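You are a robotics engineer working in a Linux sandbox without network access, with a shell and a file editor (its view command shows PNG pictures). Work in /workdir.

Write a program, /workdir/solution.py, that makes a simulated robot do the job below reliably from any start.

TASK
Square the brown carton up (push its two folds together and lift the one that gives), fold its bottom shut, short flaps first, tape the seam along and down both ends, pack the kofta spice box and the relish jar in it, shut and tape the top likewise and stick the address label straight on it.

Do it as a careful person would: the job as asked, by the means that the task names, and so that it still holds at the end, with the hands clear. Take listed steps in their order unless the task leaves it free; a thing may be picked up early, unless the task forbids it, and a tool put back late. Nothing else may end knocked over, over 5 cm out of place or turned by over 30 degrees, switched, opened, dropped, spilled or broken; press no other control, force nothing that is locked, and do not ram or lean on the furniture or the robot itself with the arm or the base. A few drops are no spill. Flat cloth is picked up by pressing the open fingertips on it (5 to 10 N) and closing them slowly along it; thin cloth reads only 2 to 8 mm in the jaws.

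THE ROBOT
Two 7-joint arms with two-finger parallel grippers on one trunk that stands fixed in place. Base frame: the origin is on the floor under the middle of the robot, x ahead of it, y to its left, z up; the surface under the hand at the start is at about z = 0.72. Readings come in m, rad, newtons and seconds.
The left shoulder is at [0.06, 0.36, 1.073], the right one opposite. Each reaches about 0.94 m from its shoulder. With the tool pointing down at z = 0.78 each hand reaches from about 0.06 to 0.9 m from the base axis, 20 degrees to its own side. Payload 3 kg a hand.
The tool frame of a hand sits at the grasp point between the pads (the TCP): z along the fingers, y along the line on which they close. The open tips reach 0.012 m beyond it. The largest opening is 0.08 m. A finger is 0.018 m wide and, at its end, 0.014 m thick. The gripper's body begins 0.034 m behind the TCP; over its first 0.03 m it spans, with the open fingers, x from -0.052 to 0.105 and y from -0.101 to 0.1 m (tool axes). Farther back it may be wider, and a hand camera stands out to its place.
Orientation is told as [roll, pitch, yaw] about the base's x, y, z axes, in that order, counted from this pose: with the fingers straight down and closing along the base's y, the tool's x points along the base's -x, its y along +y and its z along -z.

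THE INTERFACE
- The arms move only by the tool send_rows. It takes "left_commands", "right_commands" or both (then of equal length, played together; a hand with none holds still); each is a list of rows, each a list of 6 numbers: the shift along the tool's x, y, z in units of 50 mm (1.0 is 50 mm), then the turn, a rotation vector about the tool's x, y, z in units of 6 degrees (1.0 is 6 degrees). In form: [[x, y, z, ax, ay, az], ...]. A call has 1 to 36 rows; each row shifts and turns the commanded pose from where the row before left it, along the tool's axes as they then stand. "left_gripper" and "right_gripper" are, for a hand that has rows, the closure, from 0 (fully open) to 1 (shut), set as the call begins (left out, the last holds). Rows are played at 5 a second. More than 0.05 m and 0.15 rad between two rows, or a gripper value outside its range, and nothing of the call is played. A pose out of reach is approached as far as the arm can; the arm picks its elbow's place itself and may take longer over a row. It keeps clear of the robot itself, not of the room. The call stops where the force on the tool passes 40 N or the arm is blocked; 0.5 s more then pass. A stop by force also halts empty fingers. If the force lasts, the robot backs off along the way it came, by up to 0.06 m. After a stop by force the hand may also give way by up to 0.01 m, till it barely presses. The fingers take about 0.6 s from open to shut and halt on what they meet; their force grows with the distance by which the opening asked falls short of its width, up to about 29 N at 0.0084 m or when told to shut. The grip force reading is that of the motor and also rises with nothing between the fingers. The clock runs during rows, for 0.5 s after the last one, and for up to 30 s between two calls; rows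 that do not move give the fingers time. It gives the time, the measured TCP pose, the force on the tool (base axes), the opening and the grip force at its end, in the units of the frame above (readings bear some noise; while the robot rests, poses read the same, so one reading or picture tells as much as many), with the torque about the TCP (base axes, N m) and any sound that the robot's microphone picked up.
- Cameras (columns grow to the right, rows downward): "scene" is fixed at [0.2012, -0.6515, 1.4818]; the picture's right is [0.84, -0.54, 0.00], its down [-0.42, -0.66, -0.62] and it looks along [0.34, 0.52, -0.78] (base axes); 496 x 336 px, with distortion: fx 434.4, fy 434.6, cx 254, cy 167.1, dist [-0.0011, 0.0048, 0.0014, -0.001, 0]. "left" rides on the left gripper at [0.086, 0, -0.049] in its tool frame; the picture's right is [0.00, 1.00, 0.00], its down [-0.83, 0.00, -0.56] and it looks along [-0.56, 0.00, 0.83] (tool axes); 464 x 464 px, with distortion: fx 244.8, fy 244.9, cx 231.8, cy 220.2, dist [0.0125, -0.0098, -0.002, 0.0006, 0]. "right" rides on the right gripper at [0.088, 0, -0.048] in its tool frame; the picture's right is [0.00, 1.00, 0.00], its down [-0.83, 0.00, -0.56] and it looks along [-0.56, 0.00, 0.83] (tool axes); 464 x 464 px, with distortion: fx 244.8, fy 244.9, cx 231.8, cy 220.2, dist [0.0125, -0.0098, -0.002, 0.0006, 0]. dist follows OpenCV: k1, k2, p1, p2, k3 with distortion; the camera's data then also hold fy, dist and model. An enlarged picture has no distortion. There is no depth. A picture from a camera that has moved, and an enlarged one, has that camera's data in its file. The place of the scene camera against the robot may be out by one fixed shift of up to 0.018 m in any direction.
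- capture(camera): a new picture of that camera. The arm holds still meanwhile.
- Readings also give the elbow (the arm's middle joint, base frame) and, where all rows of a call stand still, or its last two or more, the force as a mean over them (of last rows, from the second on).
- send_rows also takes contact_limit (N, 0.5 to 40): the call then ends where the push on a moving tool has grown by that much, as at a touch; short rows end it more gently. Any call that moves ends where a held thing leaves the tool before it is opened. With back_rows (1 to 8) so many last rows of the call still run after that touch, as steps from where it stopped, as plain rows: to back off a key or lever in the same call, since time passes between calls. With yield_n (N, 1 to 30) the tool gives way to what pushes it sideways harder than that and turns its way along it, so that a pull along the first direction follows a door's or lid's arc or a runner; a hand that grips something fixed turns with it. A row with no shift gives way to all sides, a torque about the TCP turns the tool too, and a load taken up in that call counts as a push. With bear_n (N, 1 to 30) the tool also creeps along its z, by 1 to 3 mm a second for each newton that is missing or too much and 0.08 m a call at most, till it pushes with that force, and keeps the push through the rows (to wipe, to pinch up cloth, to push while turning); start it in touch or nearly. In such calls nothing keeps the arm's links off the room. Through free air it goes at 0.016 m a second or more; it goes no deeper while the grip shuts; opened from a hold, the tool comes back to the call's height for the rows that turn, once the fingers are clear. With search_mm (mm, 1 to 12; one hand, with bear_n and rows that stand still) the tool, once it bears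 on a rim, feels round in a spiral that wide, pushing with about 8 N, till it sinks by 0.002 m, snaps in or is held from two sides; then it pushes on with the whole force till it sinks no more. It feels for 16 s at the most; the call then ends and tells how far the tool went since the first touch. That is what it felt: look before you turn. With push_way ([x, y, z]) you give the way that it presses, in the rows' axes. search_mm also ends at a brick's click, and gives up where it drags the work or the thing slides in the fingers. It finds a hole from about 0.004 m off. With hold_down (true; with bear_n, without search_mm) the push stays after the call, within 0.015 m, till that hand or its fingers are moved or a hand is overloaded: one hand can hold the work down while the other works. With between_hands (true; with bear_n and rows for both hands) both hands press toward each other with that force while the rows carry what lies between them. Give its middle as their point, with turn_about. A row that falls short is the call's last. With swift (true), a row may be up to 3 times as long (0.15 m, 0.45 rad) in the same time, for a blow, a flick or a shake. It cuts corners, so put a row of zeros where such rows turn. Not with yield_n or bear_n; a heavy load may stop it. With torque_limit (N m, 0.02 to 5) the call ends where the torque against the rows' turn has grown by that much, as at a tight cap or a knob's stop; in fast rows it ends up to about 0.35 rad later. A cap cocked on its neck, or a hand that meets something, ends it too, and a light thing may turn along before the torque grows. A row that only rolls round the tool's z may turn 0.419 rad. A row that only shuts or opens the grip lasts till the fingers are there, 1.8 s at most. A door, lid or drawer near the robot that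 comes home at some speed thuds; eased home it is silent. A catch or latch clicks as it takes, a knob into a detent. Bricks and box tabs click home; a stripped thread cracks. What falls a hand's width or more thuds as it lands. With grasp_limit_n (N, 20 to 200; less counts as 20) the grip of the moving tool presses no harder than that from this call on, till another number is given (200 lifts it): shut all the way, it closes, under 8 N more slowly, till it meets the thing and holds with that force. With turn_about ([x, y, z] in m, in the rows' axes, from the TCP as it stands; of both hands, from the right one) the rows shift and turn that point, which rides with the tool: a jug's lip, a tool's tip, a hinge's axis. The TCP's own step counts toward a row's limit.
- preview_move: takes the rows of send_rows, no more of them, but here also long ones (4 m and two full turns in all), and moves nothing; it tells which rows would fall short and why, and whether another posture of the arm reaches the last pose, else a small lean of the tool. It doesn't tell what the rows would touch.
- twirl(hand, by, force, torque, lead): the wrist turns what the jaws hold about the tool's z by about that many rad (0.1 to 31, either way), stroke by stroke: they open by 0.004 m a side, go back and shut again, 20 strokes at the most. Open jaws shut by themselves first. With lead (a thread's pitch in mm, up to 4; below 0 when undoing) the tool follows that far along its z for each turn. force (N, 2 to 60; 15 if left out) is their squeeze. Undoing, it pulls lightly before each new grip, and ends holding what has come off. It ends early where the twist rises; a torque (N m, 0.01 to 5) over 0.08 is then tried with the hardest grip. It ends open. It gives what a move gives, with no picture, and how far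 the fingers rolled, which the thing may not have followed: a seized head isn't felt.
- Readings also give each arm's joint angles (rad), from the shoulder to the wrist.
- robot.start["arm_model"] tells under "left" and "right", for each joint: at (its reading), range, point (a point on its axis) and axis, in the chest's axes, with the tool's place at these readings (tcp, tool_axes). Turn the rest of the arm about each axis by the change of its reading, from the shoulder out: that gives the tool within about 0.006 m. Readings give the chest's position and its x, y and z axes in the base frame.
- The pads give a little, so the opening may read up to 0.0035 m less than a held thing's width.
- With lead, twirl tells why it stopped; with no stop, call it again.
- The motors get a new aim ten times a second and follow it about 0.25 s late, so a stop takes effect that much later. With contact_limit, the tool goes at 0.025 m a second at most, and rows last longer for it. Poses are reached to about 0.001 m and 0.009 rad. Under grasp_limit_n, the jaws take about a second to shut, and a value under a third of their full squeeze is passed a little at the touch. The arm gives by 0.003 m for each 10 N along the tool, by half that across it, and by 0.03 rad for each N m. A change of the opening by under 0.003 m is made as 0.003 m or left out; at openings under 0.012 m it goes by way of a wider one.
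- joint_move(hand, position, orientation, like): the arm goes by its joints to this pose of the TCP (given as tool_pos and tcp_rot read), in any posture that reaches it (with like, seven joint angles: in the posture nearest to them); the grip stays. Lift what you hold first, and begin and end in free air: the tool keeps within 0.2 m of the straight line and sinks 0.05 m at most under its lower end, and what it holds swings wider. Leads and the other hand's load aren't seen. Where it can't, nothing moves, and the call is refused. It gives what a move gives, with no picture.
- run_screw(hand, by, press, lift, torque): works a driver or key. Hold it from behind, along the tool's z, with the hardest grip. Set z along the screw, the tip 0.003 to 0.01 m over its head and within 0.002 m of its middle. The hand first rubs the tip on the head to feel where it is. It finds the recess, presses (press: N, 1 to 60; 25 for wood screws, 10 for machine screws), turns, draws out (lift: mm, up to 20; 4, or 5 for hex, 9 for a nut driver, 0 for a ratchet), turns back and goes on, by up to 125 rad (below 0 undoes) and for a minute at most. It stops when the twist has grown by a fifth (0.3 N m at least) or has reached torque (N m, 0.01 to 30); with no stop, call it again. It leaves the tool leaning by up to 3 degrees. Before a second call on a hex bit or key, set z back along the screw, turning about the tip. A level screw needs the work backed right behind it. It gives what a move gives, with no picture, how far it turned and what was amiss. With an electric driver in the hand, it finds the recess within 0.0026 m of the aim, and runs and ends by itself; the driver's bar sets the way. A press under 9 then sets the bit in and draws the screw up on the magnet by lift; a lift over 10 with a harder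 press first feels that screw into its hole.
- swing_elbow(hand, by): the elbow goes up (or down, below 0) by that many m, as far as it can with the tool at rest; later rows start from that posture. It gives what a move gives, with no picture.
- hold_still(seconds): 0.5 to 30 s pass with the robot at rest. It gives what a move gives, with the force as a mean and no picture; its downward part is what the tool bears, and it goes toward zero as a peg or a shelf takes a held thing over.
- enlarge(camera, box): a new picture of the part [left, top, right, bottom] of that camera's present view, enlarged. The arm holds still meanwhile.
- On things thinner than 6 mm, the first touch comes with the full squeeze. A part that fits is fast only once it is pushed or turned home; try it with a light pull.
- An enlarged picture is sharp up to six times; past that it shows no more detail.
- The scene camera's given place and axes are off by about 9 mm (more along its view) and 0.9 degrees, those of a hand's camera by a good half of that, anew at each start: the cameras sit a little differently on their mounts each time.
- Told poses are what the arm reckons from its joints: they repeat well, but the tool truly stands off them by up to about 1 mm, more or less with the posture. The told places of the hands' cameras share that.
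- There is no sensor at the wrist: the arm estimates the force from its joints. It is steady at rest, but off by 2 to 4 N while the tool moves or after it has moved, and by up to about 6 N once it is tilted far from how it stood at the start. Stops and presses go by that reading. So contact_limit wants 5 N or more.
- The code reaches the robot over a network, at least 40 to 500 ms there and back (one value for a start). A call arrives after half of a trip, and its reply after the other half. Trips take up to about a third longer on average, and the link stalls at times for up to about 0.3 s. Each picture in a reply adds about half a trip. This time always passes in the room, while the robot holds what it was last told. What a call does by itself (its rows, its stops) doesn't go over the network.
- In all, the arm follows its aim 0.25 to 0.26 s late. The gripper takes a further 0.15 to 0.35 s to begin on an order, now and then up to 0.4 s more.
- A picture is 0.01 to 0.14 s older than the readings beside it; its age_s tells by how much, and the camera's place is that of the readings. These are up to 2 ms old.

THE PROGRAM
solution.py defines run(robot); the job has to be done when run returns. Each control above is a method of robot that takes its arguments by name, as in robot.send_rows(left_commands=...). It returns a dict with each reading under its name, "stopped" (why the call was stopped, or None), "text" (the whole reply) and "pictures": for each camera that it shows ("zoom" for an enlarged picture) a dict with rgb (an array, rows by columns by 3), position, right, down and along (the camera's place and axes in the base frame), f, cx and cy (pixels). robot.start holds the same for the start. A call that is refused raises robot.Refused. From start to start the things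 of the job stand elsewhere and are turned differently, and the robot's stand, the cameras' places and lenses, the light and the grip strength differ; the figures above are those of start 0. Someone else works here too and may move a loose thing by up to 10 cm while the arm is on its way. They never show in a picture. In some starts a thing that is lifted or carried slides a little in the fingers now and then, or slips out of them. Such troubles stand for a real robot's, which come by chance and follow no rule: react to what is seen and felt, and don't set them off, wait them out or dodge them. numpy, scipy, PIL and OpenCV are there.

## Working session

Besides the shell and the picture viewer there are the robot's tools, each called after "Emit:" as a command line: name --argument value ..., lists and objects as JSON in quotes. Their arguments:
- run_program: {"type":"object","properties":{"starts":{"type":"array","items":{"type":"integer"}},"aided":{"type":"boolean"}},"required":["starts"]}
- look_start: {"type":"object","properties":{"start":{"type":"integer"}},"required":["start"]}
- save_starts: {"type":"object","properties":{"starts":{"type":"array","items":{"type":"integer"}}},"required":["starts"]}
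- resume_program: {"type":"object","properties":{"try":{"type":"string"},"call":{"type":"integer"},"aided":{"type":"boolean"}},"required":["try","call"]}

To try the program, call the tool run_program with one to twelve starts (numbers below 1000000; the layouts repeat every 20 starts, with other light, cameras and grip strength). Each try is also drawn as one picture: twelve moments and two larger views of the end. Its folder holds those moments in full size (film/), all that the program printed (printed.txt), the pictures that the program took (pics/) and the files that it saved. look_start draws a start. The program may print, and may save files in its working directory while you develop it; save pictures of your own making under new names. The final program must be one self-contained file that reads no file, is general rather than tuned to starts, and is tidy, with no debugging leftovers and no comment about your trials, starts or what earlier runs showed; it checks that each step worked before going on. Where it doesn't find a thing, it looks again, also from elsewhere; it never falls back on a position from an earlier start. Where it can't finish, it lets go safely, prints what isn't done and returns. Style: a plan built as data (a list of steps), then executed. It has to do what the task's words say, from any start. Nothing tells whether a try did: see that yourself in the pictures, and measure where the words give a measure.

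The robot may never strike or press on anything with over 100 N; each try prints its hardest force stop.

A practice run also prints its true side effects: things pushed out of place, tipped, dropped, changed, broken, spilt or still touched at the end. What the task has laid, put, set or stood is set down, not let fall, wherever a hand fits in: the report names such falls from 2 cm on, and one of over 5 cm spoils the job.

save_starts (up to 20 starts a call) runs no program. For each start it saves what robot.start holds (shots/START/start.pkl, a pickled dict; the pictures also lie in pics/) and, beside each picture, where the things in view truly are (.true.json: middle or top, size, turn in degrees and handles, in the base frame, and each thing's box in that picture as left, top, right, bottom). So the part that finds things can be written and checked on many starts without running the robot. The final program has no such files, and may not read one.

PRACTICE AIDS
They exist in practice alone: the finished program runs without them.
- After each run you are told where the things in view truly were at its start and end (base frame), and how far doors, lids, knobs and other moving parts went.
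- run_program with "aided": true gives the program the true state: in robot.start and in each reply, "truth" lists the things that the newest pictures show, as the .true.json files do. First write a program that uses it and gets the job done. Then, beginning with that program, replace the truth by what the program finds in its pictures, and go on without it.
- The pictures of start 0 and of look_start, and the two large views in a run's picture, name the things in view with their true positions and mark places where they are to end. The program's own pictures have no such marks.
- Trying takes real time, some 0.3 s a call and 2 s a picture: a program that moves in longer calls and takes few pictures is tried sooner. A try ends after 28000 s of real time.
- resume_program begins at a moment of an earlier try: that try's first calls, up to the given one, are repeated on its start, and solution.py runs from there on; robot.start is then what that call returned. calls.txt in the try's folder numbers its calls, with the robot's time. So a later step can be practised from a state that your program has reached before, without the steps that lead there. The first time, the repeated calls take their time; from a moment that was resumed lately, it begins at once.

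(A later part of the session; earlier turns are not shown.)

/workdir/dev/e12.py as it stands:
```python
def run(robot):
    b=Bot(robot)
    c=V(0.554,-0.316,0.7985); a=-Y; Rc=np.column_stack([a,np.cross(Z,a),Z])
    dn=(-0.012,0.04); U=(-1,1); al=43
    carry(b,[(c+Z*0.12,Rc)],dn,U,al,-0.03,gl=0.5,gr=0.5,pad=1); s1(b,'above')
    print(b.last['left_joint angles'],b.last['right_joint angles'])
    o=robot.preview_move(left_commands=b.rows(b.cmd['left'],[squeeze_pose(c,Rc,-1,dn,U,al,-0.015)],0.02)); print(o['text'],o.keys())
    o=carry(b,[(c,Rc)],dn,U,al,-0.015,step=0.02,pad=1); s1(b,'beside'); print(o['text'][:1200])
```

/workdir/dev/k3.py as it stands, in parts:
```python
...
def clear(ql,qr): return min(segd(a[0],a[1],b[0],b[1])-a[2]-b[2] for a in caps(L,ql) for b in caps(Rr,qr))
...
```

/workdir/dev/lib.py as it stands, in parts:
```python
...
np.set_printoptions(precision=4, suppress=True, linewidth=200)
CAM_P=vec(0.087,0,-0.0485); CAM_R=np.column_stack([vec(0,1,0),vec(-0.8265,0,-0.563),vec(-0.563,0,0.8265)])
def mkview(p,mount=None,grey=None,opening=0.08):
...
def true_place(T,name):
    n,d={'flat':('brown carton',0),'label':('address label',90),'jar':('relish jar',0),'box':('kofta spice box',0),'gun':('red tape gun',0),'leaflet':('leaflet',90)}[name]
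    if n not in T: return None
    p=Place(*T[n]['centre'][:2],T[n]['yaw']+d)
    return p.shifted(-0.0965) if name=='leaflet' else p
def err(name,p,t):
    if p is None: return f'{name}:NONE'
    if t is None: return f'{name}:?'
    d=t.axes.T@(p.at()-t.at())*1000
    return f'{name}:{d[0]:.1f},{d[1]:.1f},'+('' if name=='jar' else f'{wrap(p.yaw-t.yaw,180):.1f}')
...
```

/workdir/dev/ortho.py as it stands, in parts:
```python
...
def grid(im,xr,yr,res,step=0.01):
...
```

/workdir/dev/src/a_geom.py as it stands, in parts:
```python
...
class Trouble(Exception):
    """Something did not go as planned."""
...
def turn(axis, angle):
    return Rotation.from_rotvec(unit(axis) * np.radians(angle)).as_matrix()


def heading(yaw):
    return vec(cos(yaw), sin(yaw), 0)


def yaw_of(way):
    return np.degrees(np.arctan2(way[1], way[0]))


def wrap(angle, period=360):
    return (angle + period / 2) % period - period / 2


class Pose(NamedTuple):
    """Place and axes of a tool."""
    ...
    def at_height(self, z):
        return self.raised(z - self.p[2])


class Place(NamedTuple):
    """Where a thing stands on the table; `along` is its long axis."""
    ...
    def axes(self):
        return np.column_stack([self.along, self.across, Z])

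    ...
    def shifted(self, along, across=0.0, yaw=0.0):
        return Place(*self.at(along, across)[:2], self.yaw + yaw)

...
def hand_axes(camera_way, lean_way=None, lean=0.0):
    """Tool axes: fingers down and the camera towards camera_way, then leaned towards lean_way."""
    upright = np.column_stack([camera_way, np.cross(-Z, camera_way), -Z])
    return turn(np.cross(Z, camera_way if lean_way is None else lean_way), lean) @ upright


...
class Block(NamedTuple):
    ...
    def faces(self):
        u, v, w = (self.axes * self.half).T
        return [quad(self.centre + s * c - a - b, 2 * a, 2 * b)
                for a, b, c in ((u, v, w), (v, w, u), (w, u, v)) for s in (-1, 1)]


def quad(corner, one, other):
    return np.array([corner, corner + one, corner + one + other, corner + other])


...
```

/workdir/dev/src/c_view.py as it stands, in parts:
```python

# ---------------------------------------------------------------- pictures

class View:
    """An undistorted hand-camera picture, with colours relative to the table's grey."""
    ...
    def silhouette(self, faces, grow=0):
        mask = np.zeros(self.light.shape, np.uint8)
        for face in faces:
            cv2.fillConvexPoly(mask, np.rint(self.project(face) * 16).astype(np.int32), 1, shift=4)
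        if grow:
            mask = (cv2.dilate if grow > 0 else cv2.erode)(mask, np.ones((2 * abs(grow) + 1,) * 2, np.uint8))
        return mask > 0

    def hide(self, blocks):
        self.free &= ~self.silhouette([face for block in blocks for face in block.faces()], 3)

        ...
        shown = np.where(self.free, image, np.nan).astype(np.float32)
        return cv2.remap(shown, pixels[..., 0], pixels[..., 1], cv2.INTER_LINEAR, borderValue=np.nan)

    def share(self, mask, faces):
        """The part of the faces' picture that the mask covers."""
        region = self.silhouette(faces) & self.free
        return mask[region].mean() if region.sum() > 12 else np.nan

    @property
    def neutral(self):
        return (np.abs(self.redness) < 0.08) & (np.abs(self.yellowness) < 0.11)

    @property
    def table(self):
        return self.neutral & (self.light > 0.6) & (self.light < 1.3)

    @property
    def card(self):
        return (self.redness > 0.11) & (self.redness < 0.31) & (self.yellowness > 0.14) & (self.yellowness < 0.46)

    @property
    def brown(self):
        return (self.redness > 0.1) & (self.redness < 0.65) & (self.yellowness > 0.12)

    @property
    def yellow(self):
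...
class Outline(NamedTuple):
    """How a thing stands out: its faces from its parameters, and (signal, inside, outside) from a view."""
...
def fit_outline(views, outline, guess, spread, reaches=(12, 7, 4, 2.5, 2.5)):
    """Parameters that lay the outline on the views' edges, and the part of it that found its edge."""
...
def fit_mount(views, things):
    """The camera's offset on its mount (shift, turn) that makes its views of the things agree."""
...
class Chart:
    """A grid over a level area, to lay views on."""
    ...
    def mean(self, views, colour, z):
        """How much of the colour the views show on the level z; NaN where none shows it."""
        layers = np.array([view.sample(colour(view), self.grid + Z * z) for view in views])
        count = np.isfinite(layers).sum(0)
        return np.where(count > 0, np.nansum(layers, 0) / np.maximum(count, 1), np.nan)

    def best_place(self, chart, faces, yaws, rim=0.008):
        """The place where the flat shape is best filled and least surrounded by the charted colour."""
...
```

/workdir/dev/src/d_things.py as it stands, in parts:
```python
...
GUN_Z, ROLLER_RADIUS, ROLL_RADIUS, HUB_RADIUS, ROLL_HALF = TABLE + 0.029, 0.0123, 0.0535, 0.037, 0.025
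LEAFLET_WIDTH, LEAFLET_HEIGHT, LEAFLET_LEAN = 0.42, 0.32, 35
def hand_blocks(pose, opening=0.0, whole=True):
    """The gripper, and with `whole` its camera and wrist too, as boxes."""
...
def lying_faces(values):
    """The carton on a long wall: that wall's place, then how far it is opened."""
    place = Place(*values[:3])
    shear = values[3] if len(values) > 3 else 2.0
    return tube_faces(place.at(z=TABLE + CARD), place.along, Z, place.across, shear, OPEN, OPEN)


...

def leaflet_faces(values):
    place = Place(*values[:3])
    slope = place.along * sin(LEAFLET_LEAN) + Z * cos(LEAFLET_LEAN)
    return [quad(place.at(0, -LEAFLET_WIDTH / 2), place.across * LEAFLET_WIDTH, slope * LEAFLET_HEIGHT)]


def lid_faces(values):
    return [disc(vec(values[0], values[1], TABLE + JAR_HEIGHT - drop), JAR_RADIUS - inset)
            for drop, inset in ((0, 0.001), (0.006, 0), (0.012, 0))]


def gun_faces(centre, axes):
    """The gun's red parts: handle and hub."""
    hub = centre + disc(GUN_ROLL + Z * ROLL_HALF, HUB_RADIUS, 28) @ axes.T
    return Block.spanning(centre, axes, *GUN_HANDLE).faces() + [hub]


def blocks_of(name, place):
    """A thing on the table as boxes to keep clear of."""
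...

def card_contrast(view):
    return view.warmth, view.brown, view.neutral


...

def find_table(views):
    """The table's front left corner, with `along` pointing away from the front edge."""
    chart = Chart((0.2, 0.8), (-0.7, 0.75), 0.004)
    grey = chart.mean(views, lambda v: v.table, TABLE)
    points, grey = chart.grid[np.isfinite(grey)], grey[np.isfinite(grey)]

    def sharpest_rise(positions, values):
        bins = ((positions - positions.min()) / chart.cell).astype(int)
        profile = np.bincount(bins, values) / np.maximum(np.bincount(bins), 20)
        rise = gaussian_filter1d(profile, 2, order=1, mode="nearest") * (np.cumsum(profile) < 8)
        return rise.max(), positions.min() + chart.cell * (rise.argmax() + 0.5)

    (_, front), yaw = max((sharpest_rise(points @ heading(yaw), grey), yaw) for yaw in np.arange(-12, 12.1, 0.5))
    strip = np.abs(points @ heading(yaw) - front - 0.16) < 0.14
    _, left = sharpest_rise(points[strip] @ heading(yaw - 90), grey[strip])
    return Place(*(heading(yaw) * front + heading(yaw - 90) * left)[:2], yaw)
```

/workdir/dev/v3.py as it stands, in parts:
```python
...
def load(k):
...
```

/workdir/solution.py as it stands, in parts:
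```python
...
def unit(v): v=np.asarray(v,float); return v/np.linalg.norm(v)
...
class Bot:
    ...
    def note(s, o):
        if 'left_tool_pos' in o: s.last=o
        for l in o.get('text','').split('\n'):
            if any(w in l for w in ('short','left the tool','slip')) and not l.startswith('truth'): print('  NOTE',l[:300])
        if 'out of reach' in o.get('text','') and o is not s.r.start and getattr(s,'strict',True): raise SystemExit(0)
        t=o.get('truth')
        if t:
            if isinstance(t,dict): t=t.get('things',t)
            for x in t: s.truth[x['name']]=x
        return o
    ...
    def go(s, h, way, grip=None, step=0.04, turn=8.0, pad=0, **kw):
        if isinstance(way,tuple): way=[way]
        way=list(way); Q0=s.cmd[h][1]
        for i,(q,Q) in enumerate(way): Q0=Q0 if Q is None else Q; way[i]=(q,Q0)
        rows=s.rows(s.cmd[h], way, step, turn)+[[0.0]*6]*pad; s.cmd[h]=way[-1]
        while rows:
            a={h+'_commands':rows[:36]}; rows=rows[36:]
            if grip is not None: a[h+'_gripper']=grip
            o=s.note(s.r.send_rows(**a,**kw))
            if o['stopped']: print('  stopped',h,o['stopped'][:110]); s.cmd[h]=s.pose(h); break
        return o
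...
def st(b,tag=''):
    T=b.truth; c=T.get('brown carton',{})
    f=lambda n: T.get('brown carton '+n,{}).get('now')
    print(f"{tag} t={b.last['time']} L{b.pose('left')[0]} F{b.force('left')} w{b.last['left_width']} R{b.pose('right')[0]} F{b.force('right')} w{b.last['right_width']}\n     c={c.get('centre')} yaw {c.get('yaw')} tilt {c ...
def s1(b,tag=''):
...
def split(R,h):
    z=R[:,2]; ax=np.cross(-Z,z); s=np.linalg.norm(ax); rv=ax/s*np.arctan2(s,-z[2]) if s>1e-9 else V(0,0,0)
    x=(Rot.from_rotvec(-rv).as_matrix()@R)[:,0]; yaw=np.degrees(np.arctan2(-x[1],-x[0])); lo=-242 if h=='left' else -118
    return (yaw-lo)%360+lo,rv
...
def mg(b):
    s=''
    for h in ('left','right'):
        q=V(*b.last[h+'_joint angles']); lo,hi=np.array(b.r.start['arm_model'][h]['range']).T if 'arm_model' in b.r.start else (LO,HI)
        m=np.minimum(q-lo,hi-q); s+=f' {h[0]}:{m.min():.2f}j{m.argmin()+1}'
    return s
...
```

```bash
cd /workdir/dev; python - <<'E'
s=open('src/d_things.py').read()
a=s.index('def leaflet_faces'); b=s.index('def lid_faces')
s=s[:a]+'''def leaflet_faces(place):
    """The leaflet's foot, as it shows on a chart of the table."""
    return [quad(place.at(0, -LEAFLET_WIDTH / 2), place.across * LEAFLET_WIDTH, place.along * 0.04)]


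'''+s[b:]
a=s.index('def card_contrast')
s=s[:a]+'''def block_faces(name, place):
    return [face for block in blocks_of(name, place) for face in block.faces()]


def card_contrast(view):
    return view.warmth, view.brown, view.neutral


def filled(mask, size):
    return cv2.morphologyEx(mask.astype(np.uint8), cv2.MORPH_CLOSE, np.ones((size, size), np.uint8)) > 0


LYING = Outline(lying_faces, card_contrast)
LABEL = Outline(label_faces, lambda v: (v.rgb.min(2), v.white, ~v.white))
JAR = Outline(lid_faces, lambda v: (v.rgb[..., 1] - v.rgb[..., 2], v.yellow, ~v.yellow))
BOX = Outline(lambda values: block_faces("box", Place(*values)), lambda v: (v.warmth, v.warm, v.neutral))
GUN = Outline(lambda values: gun_faces(Place(*values).at(z=GUN_Z), Place(*values).axes),
              lambda v: (v.rgb[..., 0] - 2 * v.rgb[..., 1] + 0.8 * v.rgb[..., 2], v.red, ~v.red))


class Looks(NamedTuple):
    """How to search for a thing: its shape and colour, the level that shows it, the yaws it may have."""
    faces: Callable
    colour: Callable
    z: float
    yaws: range
    least_score: float
    outline: Outline = None


LOOKS = {
    "carton": Looks(lying_faces, lambda v: v.card, TABLE + 0.008, range(-140, -39, 4), 0.5, LYING),
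    "label": Looks(label_faces, lambda v: filled(v.white, 7), LABEL_Z, range(-60, 61, 6), 0.45, LABEL),
    "leaflet": Looks(leaflet_faces, lambda v: filled(v.pale & v.free, 25), TABLE + 0.01, range(-24, 25, 2), 0.3),
    "jar": Looks(lid_faces, lambda v: v.yellow, TABLE + JAR_HEIGHT - 0.003, range(1), 0.45, JAR),
    "box": Looks(BOX.faces, lambda v: filled(v.warm, 7), TABLE + 0.03, range(0, 180, 10), 0.45, BOX),
    "gun": Looks(GUN.faces, lambda v: v.red, TABLE + 0.05, range(-90, 91, 5), 0.45, GUN),
}


def find(name, views, near=None, others=(), roughly=False):
    """The thing's place in the views, leaving the faces of other things aside; None if it isn't there."""
    looks = LOOKS[name]
    large = name in ("carton", "leaflet")
    span = 0.42 if large or name == "gun" else 0.2
    xs, ys = ((0.15, 1.05), (-0.95, 0.65)) if near is None else np.add.outer(near[:2], (-span, span))
    chart = Chart(xs, ys, 0.006 if large else 0.003)
    colour = chart.mean(views, lambda v: looks.colour(v) & ~v.silhouette(others, 1), looks.z)
    for _ in range(4):
        place, score = chart.best_place(colour, looks.faces, looks.yaws)
        if score < looks.least_score:
            break
        if roughly or looks.outline is None:
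            return place
        values, found = fit_outline(views, looks.outline, place, (0.02, 0.02, 10), (7, 4, 2.5, 2.5))
        if found > 0.4:
            return Place(*values)
        colour[np.hypot(chart.grid[..., 0] - place.x, chart.grid[..., 1] - place.y) < 0.035] = 0
    return None


'''+s[s.index('def find_table'):]
open('src/d_things.py','w').write(s)
s=open('src/c_view.py').read()
s=s.replace('''    @property
    def warmth(self):''','''    @property
    def pale(self):
        return (self.light > 1.22) & (np.abs(self.redness) < 0.13) & (np.abs(self.yellowness) < 0.22)

    @property
    def warm(self):
        return (self.redness > 0.09) & (self.redness + self.yellowness > 0.18)

    @property
    def warmth(self):''')
open('src/c_view.py','w').write(s)
s=open('lib.py').read()
s=s.replace("'flat':","'carton':").replace("CAM_P=vec(0.087,0,-0.0485); CAM_R=np.column_stack([vec(0,1,0),vec(-0.8265,0,-0.563),vec(-0.563,0,0.8265)])","CAM_P,CAM_R=CAMERA")
open('lib.py','w').write(s)
E
cat > src/e_arms.py <<'E'

# ---------------------------------------------------------------- the arms

CAMERA = Pose(vec(0.087, 0, -0.0485), turn(Y, -34.26) @ turn(Z, 90))      # in tool axes


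def viewpoint(eye, target, yaw):
    """The hand pose that puts its camera at the eye, looking at the target."""
    along = unit(target - eye)
    right = unit(heading(yaw + 90) - along * (heading(yaw + 90) @ along))
    R = np.column_stack([right, np.cross(along, right), along]) @ CAMERA.R.T
    return Pose(eye - R @ CAMERA.p, R)


def twist_and_lean(hand, pose):
    """A pose's yaw, counted within the wrist's range, and the lean that comes on top of it."""
    axis = np.cross(-Z, pose.R[:, 2])
    lean = axis * np.arctan2(np.linalg.norm(axis), -pose.R[2, 2]) / max(np.linalg.norm(axis), 1e-9)
    middle = yaw_of(pose.p - SHOULDER[hand]) + (45 if hand == "right" else -45)
    yaw = middle + wrap(yaw_of(-Rotation.from_rotvec(-lean).apply(pose.R[:, 0])) - middle)
    return yaw, turn(Z, -yaw) @ lean


def glide(hand, start, end, count=8):
    """Poses from start to end that turn the wrist the way round that it can go."""
    (yaw0, lean0), (yaw1, lean1) = twist_and_lean(hand, start), twist_and_lean(hand, end)
    return [Pose(start.p + (end.p - start.p) * t, turn(Z, yaw0 + (yaw1 - yaw0) * t)
                 @ Rotation.from_rotvec(lean0 + (lean1 - lean0) * t).as_matrix() @ FINGERS_DOWN)
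            for t in np.arange(1, count + 1) / count]


class Arms:
    """Sends the hands along poses and keeps their latest readings."""

    def __init__(self, robot):
        self.robot, self.reply, self.heard = robot, robot.start, ""
        self.aim = {hand: self.pose(hand) for hand in HANDS}

    def pose(self, hand):
        R = Rotation.from_euler("xyz", self.reply[hand + "_tcp_rot"]).as_matrix() @ FINGERS_DOWN
        return Pose(vec(*self.reply[hand + "_tool_pos"]), R)

    def force(self, hand):
        return vec(*self.reply[hand + "_wrist_force"])

    def width(self, hand):
        return self.reply[hand + "_width"]

    def rows_for(self, paths, step, spin):
        rows = {hand: [] for hand in paths}
        for ends in zip(*paths.values()):
            legs = [(end.p - self.aim[hand].p, Rotation.from_matrix(self.aim[hand].R.T @ end.R).as_rotvec(degrees=True))
                    for hand, end in zip(paths, ends)]
            count = int(max(max(np.linalg.norm(shift) / step, np.linalg.norm(twist) / spin) for shift, twist in legs)) + 1
            for hand, end, (shift, twist) in zip(paths, ends, legs):
                for k in range(count):
                    R = self.aim[hand].R @ Rotation.from_rotvec(twist * k / count, degrees=True).as_matrix()
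                    rows[hand].append(np.concatenate([R.T @ shift / 0.05, twist / 6]) / count)
                self.aim[hand] = end
        return rows

    def follow(self, paths, grips, step=0.048, spin=8.4, rest=0, **options):
        """Plays the hands' paths together. True if a touch that was asked for ended them."""
        rows = {hand: np.array(own + [np.zeros(6)] * rest) for hand, own in self.rows_for(paths, step, spin).items()}
        options.update({hand + "_gripper": grip for hand, grip in zip(paths, grips) if grip is not None})
        for first in range(0, max(map(len, rows.values())), 36):
            self.reply = self.robot.send_rows(**{hand + "_commands": own[first:first + 36].tolist()
                                                 for hand, own in rows.items()}, **options)
            lines = self.reply["text"].splitlines()
            self.heard += " ".join(line for line in lines if line.startswith("heard"))
            fault = self.reply["stopped"] or next((line for line in lines if "out of reach" in line), None)
            if fault:
                self.aim.update({hand: self.pose(hand) for hand in paths})
                if "as much as was asked" in fault:
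                    return True
                raise Trouble(fault)
        return False

    def go(self, hand, *poses, grip=None, **options):
        return self.follow({hand: poses or [self.aim[hand]]}, [grip], **options)

    def go_both(self, *pairs, grips=(None, None), **options):
        """Each pair is a pose for the left hand and one for the right; None keeps a hand where it is."""
        paths = {hand: [self.aim[hand]] for hand in HANDS}
        for pair in pairs:
            for hand, pose in zip(HANDS, pair):
                paths[hand].append(paths[hand][-1] if pose is None else pose)
        return self.follow({hand: path[1:] for hand, path in paths.items()}, grips, **options)

    def fly(self, hand, pose, *then, **options):
        return self.go(hand, *glide(hand, self.aim[hand], pose), *then, **options)

    def fly_both(self, pair, *then, **options):
        glides = [glide(hand, self.aim[hand], pose) for hand, pose in zip(HANDS, pair)]
        return self.go_both(*zip(*glides), *then, **options)

    def picture(self, hand):
        self.reply = self.robot.capture(camera=hand)
        return self.reply["pictures"][hand]
E
cat > src/f_scene.py <<'E'

# ---------------------------------------------------------------- what is where

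KEEPER = {"carton": "right", "gun": "right", "leaflet": "right", "label": "left", "jar": "left", "box": "left"}
PARK = {"left": Pose(vec(0.40, 0.25, 1.08), hand_axes(heading(135))),
        "right": Pose(vec(0.45, -0.52, 1.08), hand_axes(heading(-135)))}


class Job:
    """The arms, and what their cameras have shown so far."""

    def __init__(self, robot):
        self.arms = Arms(robot)
        self.mounts = {hand: np.zeros(6) for hand in HANDS}
        self.greys = dict.fromkeys(HANDS)
        self.places = {}                # of the things that stand on the table, and of the table itself
        self.carton_faces = []

    def look(self, hand):
        view = View(self.arms.picture(hand), self.mounts[hand], self.greys[hand])
        self.greys[hand] = view.grey
        for each in HANDS:
            view.hide(hand_blocks(self.arms.pose(each), self.arms.width(each), whole=each != hand))
        return view

    def look_from(self, hand, pose):
        self.arms.fly(hand, pose, rest=1)
        return self.look(hand)

    def faces_besides(self, name):
        things = [block_faces(other, place) for other, place in self.places.items()
                  if other not in (name, "carton", "table")]
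        return sum(things, [] if name == "carton" else self.carton_faces)

    def seek(self, name, views=(), near=None, roughly=False):
        """Finds a thing in the views; failing that, from one lookout after another."""
        hand = KEEPER[name]
        side = 1 if hand == "left" else -1
        lookouts = [viewpoint(vec(x, y * side - 0.1, 1.17), vec(x + 0.12, y * side - 0.1, TABLE), 0)
                    for x, y in ((0.36, 0.2), (0.58, 0.2), (0.55, 0.42), (0.36, 0.42))]
        place = find(name, views, near, self.faces_besides(name), roughly) if views else None
        for lookout in lookouts:
            if place is None:
                self.arms.go(hand, self.arms.aim[hand].at_height(max(1.05, self.arms.aim[hand].p[2])))
                place = find(name, [self.look_from(hand, lookout)], None, self.faces_besides(name), roughly)
        if place is None:
            raise Trouble(f"the {name} is nowhere to be seen")
        self.places[name] = place
        if name == "carton":
            self.carton_faces = lying_faces(place)
        return place


def survey(job):
    """Finds all things, and from several views of two of them, how the cameras sit on their mounts."""
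    arms = job.arms
    job.places.clear()
    arms.fly_both([viewpoint(vec(0.42, y, 1.2), vec(0.56, y, TABLE), 0) for y in (0.12, -0.4)], grips=(0, 0), rest=1)
    views = {hand: [job.look(hand)] for hand in HANDS}
    carton = job.seek("carton", views["left"] + views["right"], roughly=True)
    label = job.seek("label", views["left"], roughly=True)
    for hand, side, target in (("right", 1, carton.at(0.075)), ("left", -1, (carton.at(-0.1) + label.at()) / 2)):
        target[0] = min(target[0], 0.66)
        for yaw, offset in ((0, vec(-0.12, 0.02, 0.33)), (90, vec(-0.03, -0.11, 0.36)), (160, vec(0.06, -0.05, 0.36))):
            views[hand].append(job.look_from(hand, viewpoint(target + offset * (1, side, 1), target, yaw * side)))
        arms.fly(hand, PARK[hand])
        job.mounts[hand] = fit_mount(views[hand], [(LYING, carton), (LABEL, label)])
    job.places["table"] = find_table(views["left"] + views["right"])
    for name in ("carton", "label", "gun", "leaflet", "jar", "box"):
        job.seek(name, views["left"] + views["right"] if name == "leaflet" else views[KEEPER[name]])
E
cat > src/y_plan.py <<'E'

# ---------------------------------------------------------------- the plan

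class Step(NamedTuple):
    name: str
    action: Callable
    arguments: tuple = ()
    tries: int = 1


PLAN = [
    Step("look over the table", survey, tries=2),
]


def perform(job, step):
    for tries_left in reversed(range(step.tries)):
        try:
            return step.action(job, *step.arguments)
        except Trouble:
            if not tries_left:
                raise


def run(robot):
    job = Job(robot)
    for number, step in enumerate(PLAN):
        try:
            perform(job, step)
        except (Trouble, robot.Refused) as trouble:
            print(f"Stopped: {trouble}. Not done:", "; ".join(later.name for later in PLAN[number:]))
            return
    print("The carton is packed, taped and labelled.")
E
cat > tail.py <<'E'

# ======== development tail
import sys, pickle, time, base64, traceback
np.set_printoptions(precision=4, suppress=True, linewidth=200)
TRUTH={}; _log=open('log.txt','w'); _st=dict(calls=CALL0,pic=0,job=None,step=0)
def log(*a): print(*a,file=_log,flush=True)
def _r(v,k=1,f='.0f'): return ' '.join('?' if x is None else format(x*k,f) for x in v)
def tcarton():
    T=TRUTH; c=T.get('brown carton')
    if not c: return ''
    f=lambda n: T.get('brown carton '+n,{}).get('now'); S=('left','right','front','back')
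    w=f('left wall') or f('right wall')
    return f"c {_r(c['centre'],1000)} y{c['yaw']:.0f} t{c['tilt']} w{_r([w])} b {_r([f(s+' bottom flap') for s in S])} t {_r([f(s+' top flap') for s in S])}"
def _where():
    out=[]; f=sys._getframe(2)
    while f and f.f_code.co_name not in ('perform','_perform'):
        if f.f_code.co_name not in ('follow','go','go_both','fly','fly_both','picture','look','_look','look_from','<listcomp>','<dictcomp>') : out.append(f'{f.f_code.co_name}:{f.f_lineno}')
        f=f.f_back
    return '<'.join(out[:2])
class Proxy:
    def __init__(s,robot): s._r=robot; s.start=robot.start; s.Refused=robot.Refused; s._note(robot.start)
    def _note(s,o):
        t=o.get('truth') or []
        for x in (t.get('things',[]) if isinstance(t,dict) else t): TRUTH[x['name']]=x
    def __getattr__(s,n):
        def call(**kw):
            o=getattr(s._r,n)(**kw); _st['calls']+=1; s._note(o)
            if n not in ('capture','enlarge','preview_move'):
                m=f"{_st['calls']} {o['time']:.0f}s {_where()}"
                for h in HANDS:
                    if h+'_commands' in kw or kw.get('hand')==h:
                        q=vec(*o[h+'_joint angles']); lo,hi=JR[h]; g=np.minimum(q-lo,hi-q)
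                        m+=f" |{h[0].upper()} {_r(o[h+'_tool_pos'],1000)} F {_r(o[h+'_wrist_force'])} w{o[h+'_width']*1000:.1f}"+(f" j{g.argmin()+1}:{g.min():.2f}" if g.min()<0.3 else '')
                m+=' | '+tcarton()+' '+' '.join(l for l in o['text'].split('\n') if l.startswith('heard') or 'out of reach' in l)+(' STOP '+o['stopped'][:90] if o['stopped'] else '')
                log(m)
            return o
        return call
_lo=vec(-2.86,-1.73,-2.86,0.105,-2.86,-0.576,-3.648); JR=JOINT_RANGES
_look0=Job.look; VIEWS=[]
def _look(job,hand):
    v=_look0(job,hand); _st['pic']+=1; name=f"v{_st['calls']:03d}{hand[0]}"
    if SAVE_VIEWS:
        p=dict(job.arms.reply['pictures'][hand]); p['rgb']=cv2.imencode('.png',p['rgb'])[1]
        pickle.dump(dict(p=p,T=dict(TRUTH),mount=job.mounts[hand],grey=v.grey,free=np.packbits(v.free),pose={h:tuple(job.arms.pose(h)) for h in HANDS},where=_where()),open(name+'.pkl','wb'))
    log('   look',name,_where()); return v
Job.look=_look
def _plain(x):
    if isinstance(x,Place): return ('Place',tuple(x))
    if isinstance(x,Pose): return ('Pose',tuple(x))
    if isinstance(x,dict): return {k:_plain(v) for k,v in x.items()}
    return x
def _rich(x):
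    if isinstance(x,tuple) and len(x)==2 and isinstance(x[0],str): return {'Place':Place,'Pose':Pose}[x[0]](*x[1])
    if isinstance(x,dict): return {k:_rich(v) for k,v in x.items()}
    return x
def true_place(name):
    n,d={'carton':('brown carton',0),'label':('address label',90),'jar':('relish jar',0),'box':('kofta spice box',0),'gun':('red tape gun',0),'leaflet':('leaflet',90)}.get(name,('',0))
    if n not in TRUTH: return None
    g=TRUTH[n]; p=Place(*g['centre'][:2],g['yaw']+d)
    if name=='carton' and g['centre'][2]>0.76:
        w=TRUTH.get(n+' left wall',TRUTH.get(n+' right wall',{})).get('now',90); s=1 if g['centre'][2]>0.81 else -1
        return p.shifted(0.075*cos(w),s*(0.0018+0.075*sin(w)))
    return p.shifted(-0.0965) if name=='leaflet' else p
def errs(job):
    s=''
    for name,p in job.places.items():
        t=true_place(name)
        if t is None: s+=f' {name}=({p.x:.3f},{p.y:.3f},{p.yaw:.0f})'; continue
        d=p.axes.T@(p.at()-t.at())*1000; s+=f' {name}=({p.x:.3f},{p.y:.3f},{p.yaw:.0f})[{d[0]:.0f},{d[1]:.0f}'+('' if name=='jar' else f',{wrap(p.yaw-t.yaw,180):.0f}')+']'
    return s
_perform0=perform
def _perform(job,step):
    k=FULL.index(step)
    if STATE and _st['job'] is None:
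        st=_rich(pickle.loads(base64.b64decode(STATE))); job.arms.aim=st.pop('aim'); job.__dict__.update(st)
    _st['job']=job; t0=time.process_time(); log(f"== {k} {step.name} (call {_st['calls']})")
    pickle.dump((_st['calls'],_plain(dict({a:b for a,b in job.__dict__.items() if a!='arms'},aim=job.arms.aim))),open(f'state{k}.pkl','wb'))
    if k>=UPTO: raise Trouble('end of the practice')
    def action(job,*a):
        try: return step.action(job,*a)
        except Exception as e:
            log('!! TROUBLE',repr(e)[:200],traceback.extract_tb(e.__traceback__)[-1].lineno)
            if not isinstance(e,Trouble): log(traceback.format_exc())
            raise
    try: _perform0(job,step._replace(action=action))
    finally:
        if AIDED_LOOK and TRUTH: job.arms.robot.capture(camera='scene')
        log(f'   cpu {time.process_time()-t0:.0f}s',errs(job),'|',tcarton()); pickle.dump(TRUTH,open(f'truth{k}.pkl','wb'))
perform=_perform; FULL=list(PLAN)+[Step('end',None)]; PLAN=FULL[FIRST:min(UPTO,len(PLAN))+1]; UPTO=min(UPTO,len(FULL)-1)
_run0=run; _print=print
def run(robot):
    globals()['print']=lambda *a,**k: _print(*a,**k) if k else _print(' '.join(map(str,a))[:150])
    _run0(Proxy(robot))
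E
cat > build.py <<'E'
"""build.py final | build.py [upto] [try step]"""
import sys,glob,pickle,base64,numpy as np
src=''.join(open(f).read().rstrip('\n')+'\n\n' for f in sorted(glob.glob('/workdir/dev/src/[a-y]_*.py'))).rstrip('\n')+'\n'
a=sys.argv[1:]
if a[:1]!=['final']:
    upto=int(a[0]) if a else 99; first=0; state=''; call=0
    if len(a)>1:
        first=int(a[2]); call,st=pickle.load(open(f'/workdir/runs/{a[1]}/state{first}.pkl','rb')); state=base64.b64encode(pickle.dumps(st)).decode()
        print('resume',a[1],'call',call)
    m=pickle.load(open('/workdir/shots/1/start.pkl','rb'))['arm_model']
    jr={h:np.array(m[h]['range']).T.tolist() for h in ('left','right')}
    src+=f"\nUPTO={upto}; FIRST={first}; CALL0={call}; STATE={state!r}; SAVE_VIEWS=True; AIDED_LOOK=True; JOINT_RANGES={jr}\n"+open('/workdir/dev/tail.py').read()
    import os
    if os.path.exists('/workdir/dev/extra.py'): src+=open('/workdir/dev/extra.py').read()
compile(src,'solution.py','exec'); open('/workdir/solution.py','w').write(src); print(len(src.split('\n')),'lines')
E
python - <<'E'
exec(open('/workdir/dev/lib.py').read()); print(CAMERA.R)
E
sed -i "s/'flat'/'carton'/g" v3.py; cat > v4.py <<'E'
from v3 import *
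for k in range(10):
    V,T=load(k); s=f'{k}'; oth=lying_faces(true_place(T,'carton'))+block_faces('gun',true_place(T,'gun'))+block_faces('label',true_place(T,'label'))
    if 'leaflet' in T: oth+=block_faces('leaflet',true_place(T,'leaflet'))
    for vs in (V['L'],V['L'][:1]):
        j=find('jar',vs,others=oth); b=find('box',vs,others=oth+block_faces('jar',j)); s+=' '+err('jar',j,true_place(T,'jar'))+' '+err('box',b,true_place(T,'box'))
    print(s)
E
python v4.py; python build.py; df -h /workdir | tail -1
```

```text
[[ 0.     -0.8265 -0.5629]
 [ 1.      0.      0.    ]
 [ 0.     -0.5629  0.8265]]
0 jar:0.6,-1.1, box:-0.3,-0.9,0.3 jar:0.0,-0.7, box:0.0,-0.4,0.4
1 jar:-0.6,0.3, box:-1.4,-0.2,0.0 jar:-0.5,0.3, box:-1.4,0.7,0.5
2 jar:-0.8,0.3, box:0.3,-0.6,1.3 jar:-0.4,0.1, box:0.8,-0.9,0.8
3 jar:-1.4,1.3, box:1.0,1.5,0.1 jar:-1.5,1.3, box:0.8,1.5,-0.2
4 jar:1.2,-2.2, box:-1.3,-1.9,0.2 jar:2.0,-2.8, box:-1.1,-1.1,0.1
5 jar:0.2,-1.2, box:-0.0,1.2,0.3 jar:1.2,-1.6, box:-0.5,1.0,0.4
6 jar:0.2,-0.0, box:0.2,0.7,0.3 jar:-0.2,-0.6, box:-0.2,0.9,-0.1
7 jar:0.2,1.0, box:-0.9,0.6,0.0 jar:-0.4,1.8, box:-0.8,1.0,-0.2
8 jar:-1.0,1.2, box:-0.1,-0.0,0.1 jar:-0.9,1.0, box:0.3,0.2,-0.2
9 jar:0.2,1.3, box:-0.8,0.7,0.4 jar:0.7,2.0, box:-0.2,0.5,0.4
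885 lines
/dev/vda        252G  2.1G   80G   3% /
```

Emit:
run_program --starts '[10,11,12,13,14,15,16,17,18,19]' --aided true

```text
start 10: the program crashed; ended at 4 s after 3 calls; force stops 0; side effects: none; picture: runs/067_start10/film.png
truly, at the start (base frame, m): brown carton middle [0.6, -0.225, 0.722], turned -90.0 degrees; kofta spice box middle [0.516, 0.037, 0.74], turned -58.0 degrees; brown carton inside top [0.555, -0.225, 0.798], turned -90.0 degrees; relish jar middle [0.597, 0.071, 0.752], turned 86.0 degrees; address label middle [0.695, 0.03, 0.795], turned -90.0 degrees; label feeder middle [0.721, 0.03, 0.757], turned -90.0 degrees; brown carton front bottom flap middle [0.511, -0.225, 0.722], turned to 0.0 degrees (shut 90.0, open 0.0); brown carton left bottom flap middle [0.515, -0.19, 0.728], turned to 0.0 degrees (shut 90.0, open 0.0); brown carton back bottom flap middle [0.511, -0.375, 0.731], turned to 0.0 degrees (shut 90.0, open 0.0); brown carton right bottom flap middle [0.515, -0.41, 0.724], turned to -0.0 degrees (shut 90.0, open 0.0); brown carton left wall middle [0.6, -0.19, 0.728], turned to 2.0 degrees (shut 90.0, open 0.0); brown carton back wall middle [0.6, -0.375, 0.731], turned to 178.0 degrees (shut 90.0, open 0.0); brown carton right wall middle [0.6, -0.41, 0.724], turned to 2.0 degrees (shut 90.0, open 0.0); brown carton left top flap middle [0.685, -0.19, 0.728], turned to 0.0 degrees (shut 90.0, open 0.0); brown carton front top flap middle [0.689, -0.225, 0.722], turned to 0.0 degrees (shut 90.0, open 0.0); brown carton back top flap middle [0.689, -0.375, 0.731], turned to 0.0 degrees (shut 90.0, open 0.0)
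truly, at the end (base frame, m): brown carton middle [0.6, -0.225, 0.722], turned -90.0 degrees; kofta spice box middle [0.516, 0.037, 0.74], turned -58.0 degrees; brown carton inside top [0.555, -0.225, 0.798], turned -90.0 degrees; relish jar middle [0.597, 0.071, 0.752], turned 86.0 degrees; address label middle [0.695, 0.03, 0.795], turned -90.0 degrees; brown carton back bottom flap middle [0.511, -0.375, 0.731], turned to 0.0 degrees (shut 90.0, open 0.0); brown carton right bottom flap middle [0.515, -0.41, 0.724], turned to -0.0 degrees (shut 90.0, open 0.0); brown carton back wall middle [0.6, -0.375, 0.731], turned to 178.0 degrees (shut 90.0, open 0.0); brown carton right wall middle [0.6, -0.41, 0.724], turned to 2.0 degrees (shut 90.0, open 0.0); brown carton front bottom flap middle [0.511, -0.225, 0.722], turned to 0.0 degrees (shut 90.0, open 0.0); brown carton back top flap middle [0.689, -0.375, 0.731], turned to 0.0 degrees (shut 90.0, open 0.0); label feeder middle [0.721, 0.03, 0.757], turned -90.0 degrees
truly, parts that move: brown carton front bottom flap turns from 90 (shut) to 0 (open) degrees: 0 at the start, 0 to 0 on the way, 0 at the end; brown carton left bottom flap turns from 90 (shut) to 0 (open) degrees: 0 at the start, 0 to 0 on the way, 0 at the end; brown carton back bottom flap turns from 90 (shut) to 0 (open) degrees: 0 at the start, 0 to 0 on the way, 0 at the end; brown carton right bottom flap turns from 90 (shut) to 0 (open) degrees: -0 at the start, -0 to -0 on the way, -0 at the end; brown carton left wall turns from 90 (shut) to 0 (open) degrees: 2 at the start, 2 to 2 on the way, 2 at the end; brown carton back wall turns from 90 (shut) to 0 (open) degrees: 178 at the start, 178 to 178 on the way, 178 at the end; brown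 carton right wall turns from 90 (shut) to 0 (open) degrees: 2 at the start, 2 to 2 on the way, 2 at the end; brown carton left top flap turns from 90 (shut) to 0 (open) degrees: 0 at the start, 0 to 0 on the way, 0 at the end
Traceback (most recent call last):
  File "solution.py", line 884, in run
    _run0(Proxy(robot))
    ~~~~~^^^^^^^^^^^^^^
  File "solution.py", line 785, in run
    perform(job, step)
    ~~~~~~~^^^^^^^^^^^
  File "solution.py", line 876, in _perform
    try: _perform0(job,step._replace(action=action))
         ~~~~~~~~~^^^^^^^^^^^^^^^^^^^^^^^^^^^^^^^^^^
  File "solution.py", line 775, in perform
    return step.action(job, *step.arguments)
           ~~~~~~~~~~~^^^^^^^^^^^^^^^^^^^^^^
  File "solution.py", line 871, in action
    try: return step.action(job,*a)
                ~~~~~~~~~~~^^^^^^^^
  File "solution.py", line 744, in survey
    views = {hand: [job.look(hand)] for hand in HANDS}
                    ~~~~~~~~^^^^^^
  File "solution.py", line 832, in _look
    v=_look0(job,hand); _st['pic']+=1; name=f"v{_st['calls']:03d}{hand[0]}"
  File "solution.py", line 708, in look
    view.hide(hand_blocks(self.arms.pose(each), self.arms.width(each), whole=each != hand))
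                          ~~~~~~~~~~~~~~^^^^^^
  File "solution.py", line 625, in pose
    R = Rotation.from_euler("xyz", self.reply[hand + "_tcp_rot"]).as_matrix() @ FINGERS_DOWN
                                   ~~~~~~~~~~^^^^^^^^^^^^^^^^^^^
KeyError: 'left_tcp_rot'

start 11: the program crashed; ended at 3 s after 3 calls; force stops 0; side effects: none; picture: runs/067_start11/film.png
truly, at the start (base frame, m): brown carton middle [0.405, -0.066, 0.722], turned -103.0 degrees; kofta spice box middle [0.323, 0.306, 0.74], turned 113.0 degrees; brown carton inside top [0.361, -0.056, 0.798], turned -103.0 degrees; relish jar middle [0.445, 0.141, 0.752], turned 89.0 degrees; address label middle [0.568, 0.108, 0.795], turned -96.0 degrees; brown carton back top flap middle [0.456, -0.233, 0.731], turned to 0.0 degrees (shut 90.0, open 0.0); brown carton front top flap middle [0.491, -0.087, 0.722], turned to 0.0 degrees (shut 90.0, open 0.0); brown carton left top flap middle [0.495, -0.052, 0.728], turned to 0.0 degrees (shut 90.0, open 0.0); leaflet middle [0.761, -0.238, 0.853], turned -94.0 degrees; brown carton right top flap middle [0.444, -0.266, 0.724], turned to -0.0 degrees (shut 90.0, open 0.0); brown carton back wall middle [0.37, -0.212, 0.731], turned to 178.0 degrees (shut 90.0, open 0.0); brown carton left wall middle [0.413, -0.032, 0.728], turned to 2.0 degrees (shut 90.0, open 0.0); brown carton right wall middle [0.362, -0.246, 0.724], turned to 2.0 degrees (shut 90.0, open 0.0); brown carton back bottom flap middle [0.283, -0.191, 0.731], turned to 0.0 degrees (shut 90.0, open 0.0); brown carton front bottom flap middle [0.318, -0.046, 0.722], turned to 0.0 degrees (shut 90.0, open 0.0); brown carton left bottom flap middle [0.33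, -0.012, 0.728], turned to 0.0 degrees (shut 90.0, open 0.0)
truly, at the end (base frame, m): brown carton middle [0.405, -0.066, 0.722], turned -103.0 degrees; kofta spice box middle [0.323, 0.306, 0.74], turned 113.0 degrees; brown carton inside top [0.361, -0.056, 0.798], turned -103.0 degrees; relish jar middle [0.445, 0.141, 0.752], turned 89.0 degrees; address label middle [0.568, 0.108, 0.795], turned -96.0 degrees; red tape gun middle [0.452, -0.475, 0.749], turned 31.0 degrees; label feeder middle [0.594, 0.106, 0.757], turned -96.0 degrees; brown carton right top flap middle [0.444, -0.266, 0.724], turned to -0.0 degrees (shut 90.0, open 0.0); brown carton back top flap middle [0.456, -0.233, 0.731], turned to 0.0 degrees (shut 90.0, open 0.0); brown carton left wall middle [0.413, -0.032, 0.728], turned to 2.0 degrees (shut 90.0, open 0.0); brown carton left top flap middle [0.495, -0.052, 0.728], turned to 0.0 degrees (shut 90.0, open 0.0); brown carton left bottom flap middle [0.33, -0.012, 0.728], turned to 0.0 degrees (shut 90.0, open 0.0); brown carton right wall middle [0.362, -0.246, 0.724], turned to 2.0 degrees (shut 90.0, open 0.0); leaflet middle [0.761, -0.238, 0.853], turned -94.0 degrees
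truly, parts that move: brown carton back top flap turns from 90 (shut) to 0 (open) degrees: 0 at the start, 0 to 0 on the way, 0 at the end; brown carton front top flap turns from 90 (shut) to 0 (open) degrees: 0 at the start, 0 to 0 on the way, 0 at the end; brown carton left top flap turns from 90 (shut) to 0 (open) degrees: 0 at the start, 0 to 0 on the way, 0 at the end; brown carton right top flap turns from 90 (shut) to 0 (open) degrees: -0 at the start, -0 to -0 on the way, -0 at the end; brown carton back wall turns from 90 (shut) to 0 (open) degrees: 178 at the start, 178 to 178 on the way, 178 at the end; brown carton left wall turns from 90 (shut) to 0 (open) degrees: 2 at the start, 2 to 2 on the way, 2 at the end; brown carton right wall turns from 90 (shut) to 0 (open) degrees: 2 at the start, 2 to 2 on the way, 2 at the end; brown carton back bottom flap turns from 90 (shut) to 0 (open) degrees: 0 at the start, 0 to 0 on the way, 0 at the end
Traceback (most recent call last):
  File "solution.py", line 884, in run
    _run0(Proxy(robot))
    ~~~~~^^^^^^^^^^^^^^
  File "solution.py", line 785, in run
    perform(job, step)
    ~~~~~~~^^^^^^^^^^^
  File "solution.py", line 876, in _perform
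    try: _perform0(job,step._replace(action=action))
         ~~~~~~~~~^^^^^^^^^^^^^^^^^^^^^^^^^^^^^^^^^^
  File "solution.py", line 775, in perform
    return step.action(job, *step.arguments)
           ~~~~~~~~~~~^^^^^^^^^^^^^^^^^^^^^^
  File "solution.py", line 871, in action
    try: return step.action(job,*a)
                ~~~~~~~~~~~^^^^^^^^
  File "solution.py", line 744, in survey
    views = {hand: [job.look(hand)] for hand in HANDS}
                    ~~~~~~~~^^^^^^
  File "solution.py", line 832, in _look
    v=_look0(job,hand); _st['pic']+=1; name=f"v{_st['calls']:03d}{hand[0]}"
  File "solution.py", line 708, in look
    view.hide(hand_blocks(self.arms.pose(each), self.arms.width(each), whole=each != hand))
                          ~~~~~~~~~~~~~~^^^^^^
  File "solution.py", line 625, in pose
    R = Rotation.from_euler("xyz", self.reply[hand + "_tcp_rot"]).as_matrix() @ FINGERS_DOWN
                                   ~~~~~~~~~~^^^^^^^^^^^^^^^^^^^
KeyError: 'left_tcp_rot'

start 12: the program crashed; ended at 3 s after 3 calls; force stops 0; side effects: none; picture: runs/067_start12/film.png
truly, at the start (base frame, m): brown carton middle [0.551, -0.242, 0.722], turned -95.0 degrees; kofta spice box middle [0.523, 0.051, 0.74], turned -19.0 degrees; brown carton inside top [0.506, -0.238, 0.798], turned -95.0 degrees; relish jar middle [0.74, -0.098, 0.752], turned -22.0 degrees; address label middle [0.738, 0.025, 0.795], turned -68.0 degrees; brown carton back wall middle [0.538, -0.391, 0.731], turned to 178.0 degrees (shut 90.0, open 0.0); brown carton back bottom flap middle [0.45, -0.384, 0.731], turned to 0.0 degrees (shut 90.0, open 0.0); brown carton right wall middle [0.535, -0.426, 0.724], turned to 2.0 degrees (shut 90.0, open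 0.0); brown carton back top flap middle [0.627, -0.398, 0.731], turned to 0.0 degrees (shut 90.0, open 0.0); brown carton left wall middle [0.553, -0.207, 0.728], turned to 2.0 degrees (shut 90.0, open 0.0); brown carton front bottom flap middle [0.462, -0.234, 0.722], turned to 0.0 degrees (shut 90.0, open 0.0); brown carton right bottom flap middle [0.451, -0.419, 0.724], turned to -0.0 degrees (shut 90.0, open 0.0); brown carton left bottom flap middle [0.469, -0.199, 0.728], turned to 0.0 degrees (shut 90.0, open 0.0); brown carton front top flap middle [0.639, -0.249, 0.722], turned to 0.0 degrees (shut 90.0, open 0.0); brown carton left top flap middle [0.638, -0.214, 0.728], turned to 0.0 degrees (shut 90.0, open 0.0); label feeder middle [0.763, 0.034, 0.757], turned -68.0 degrees
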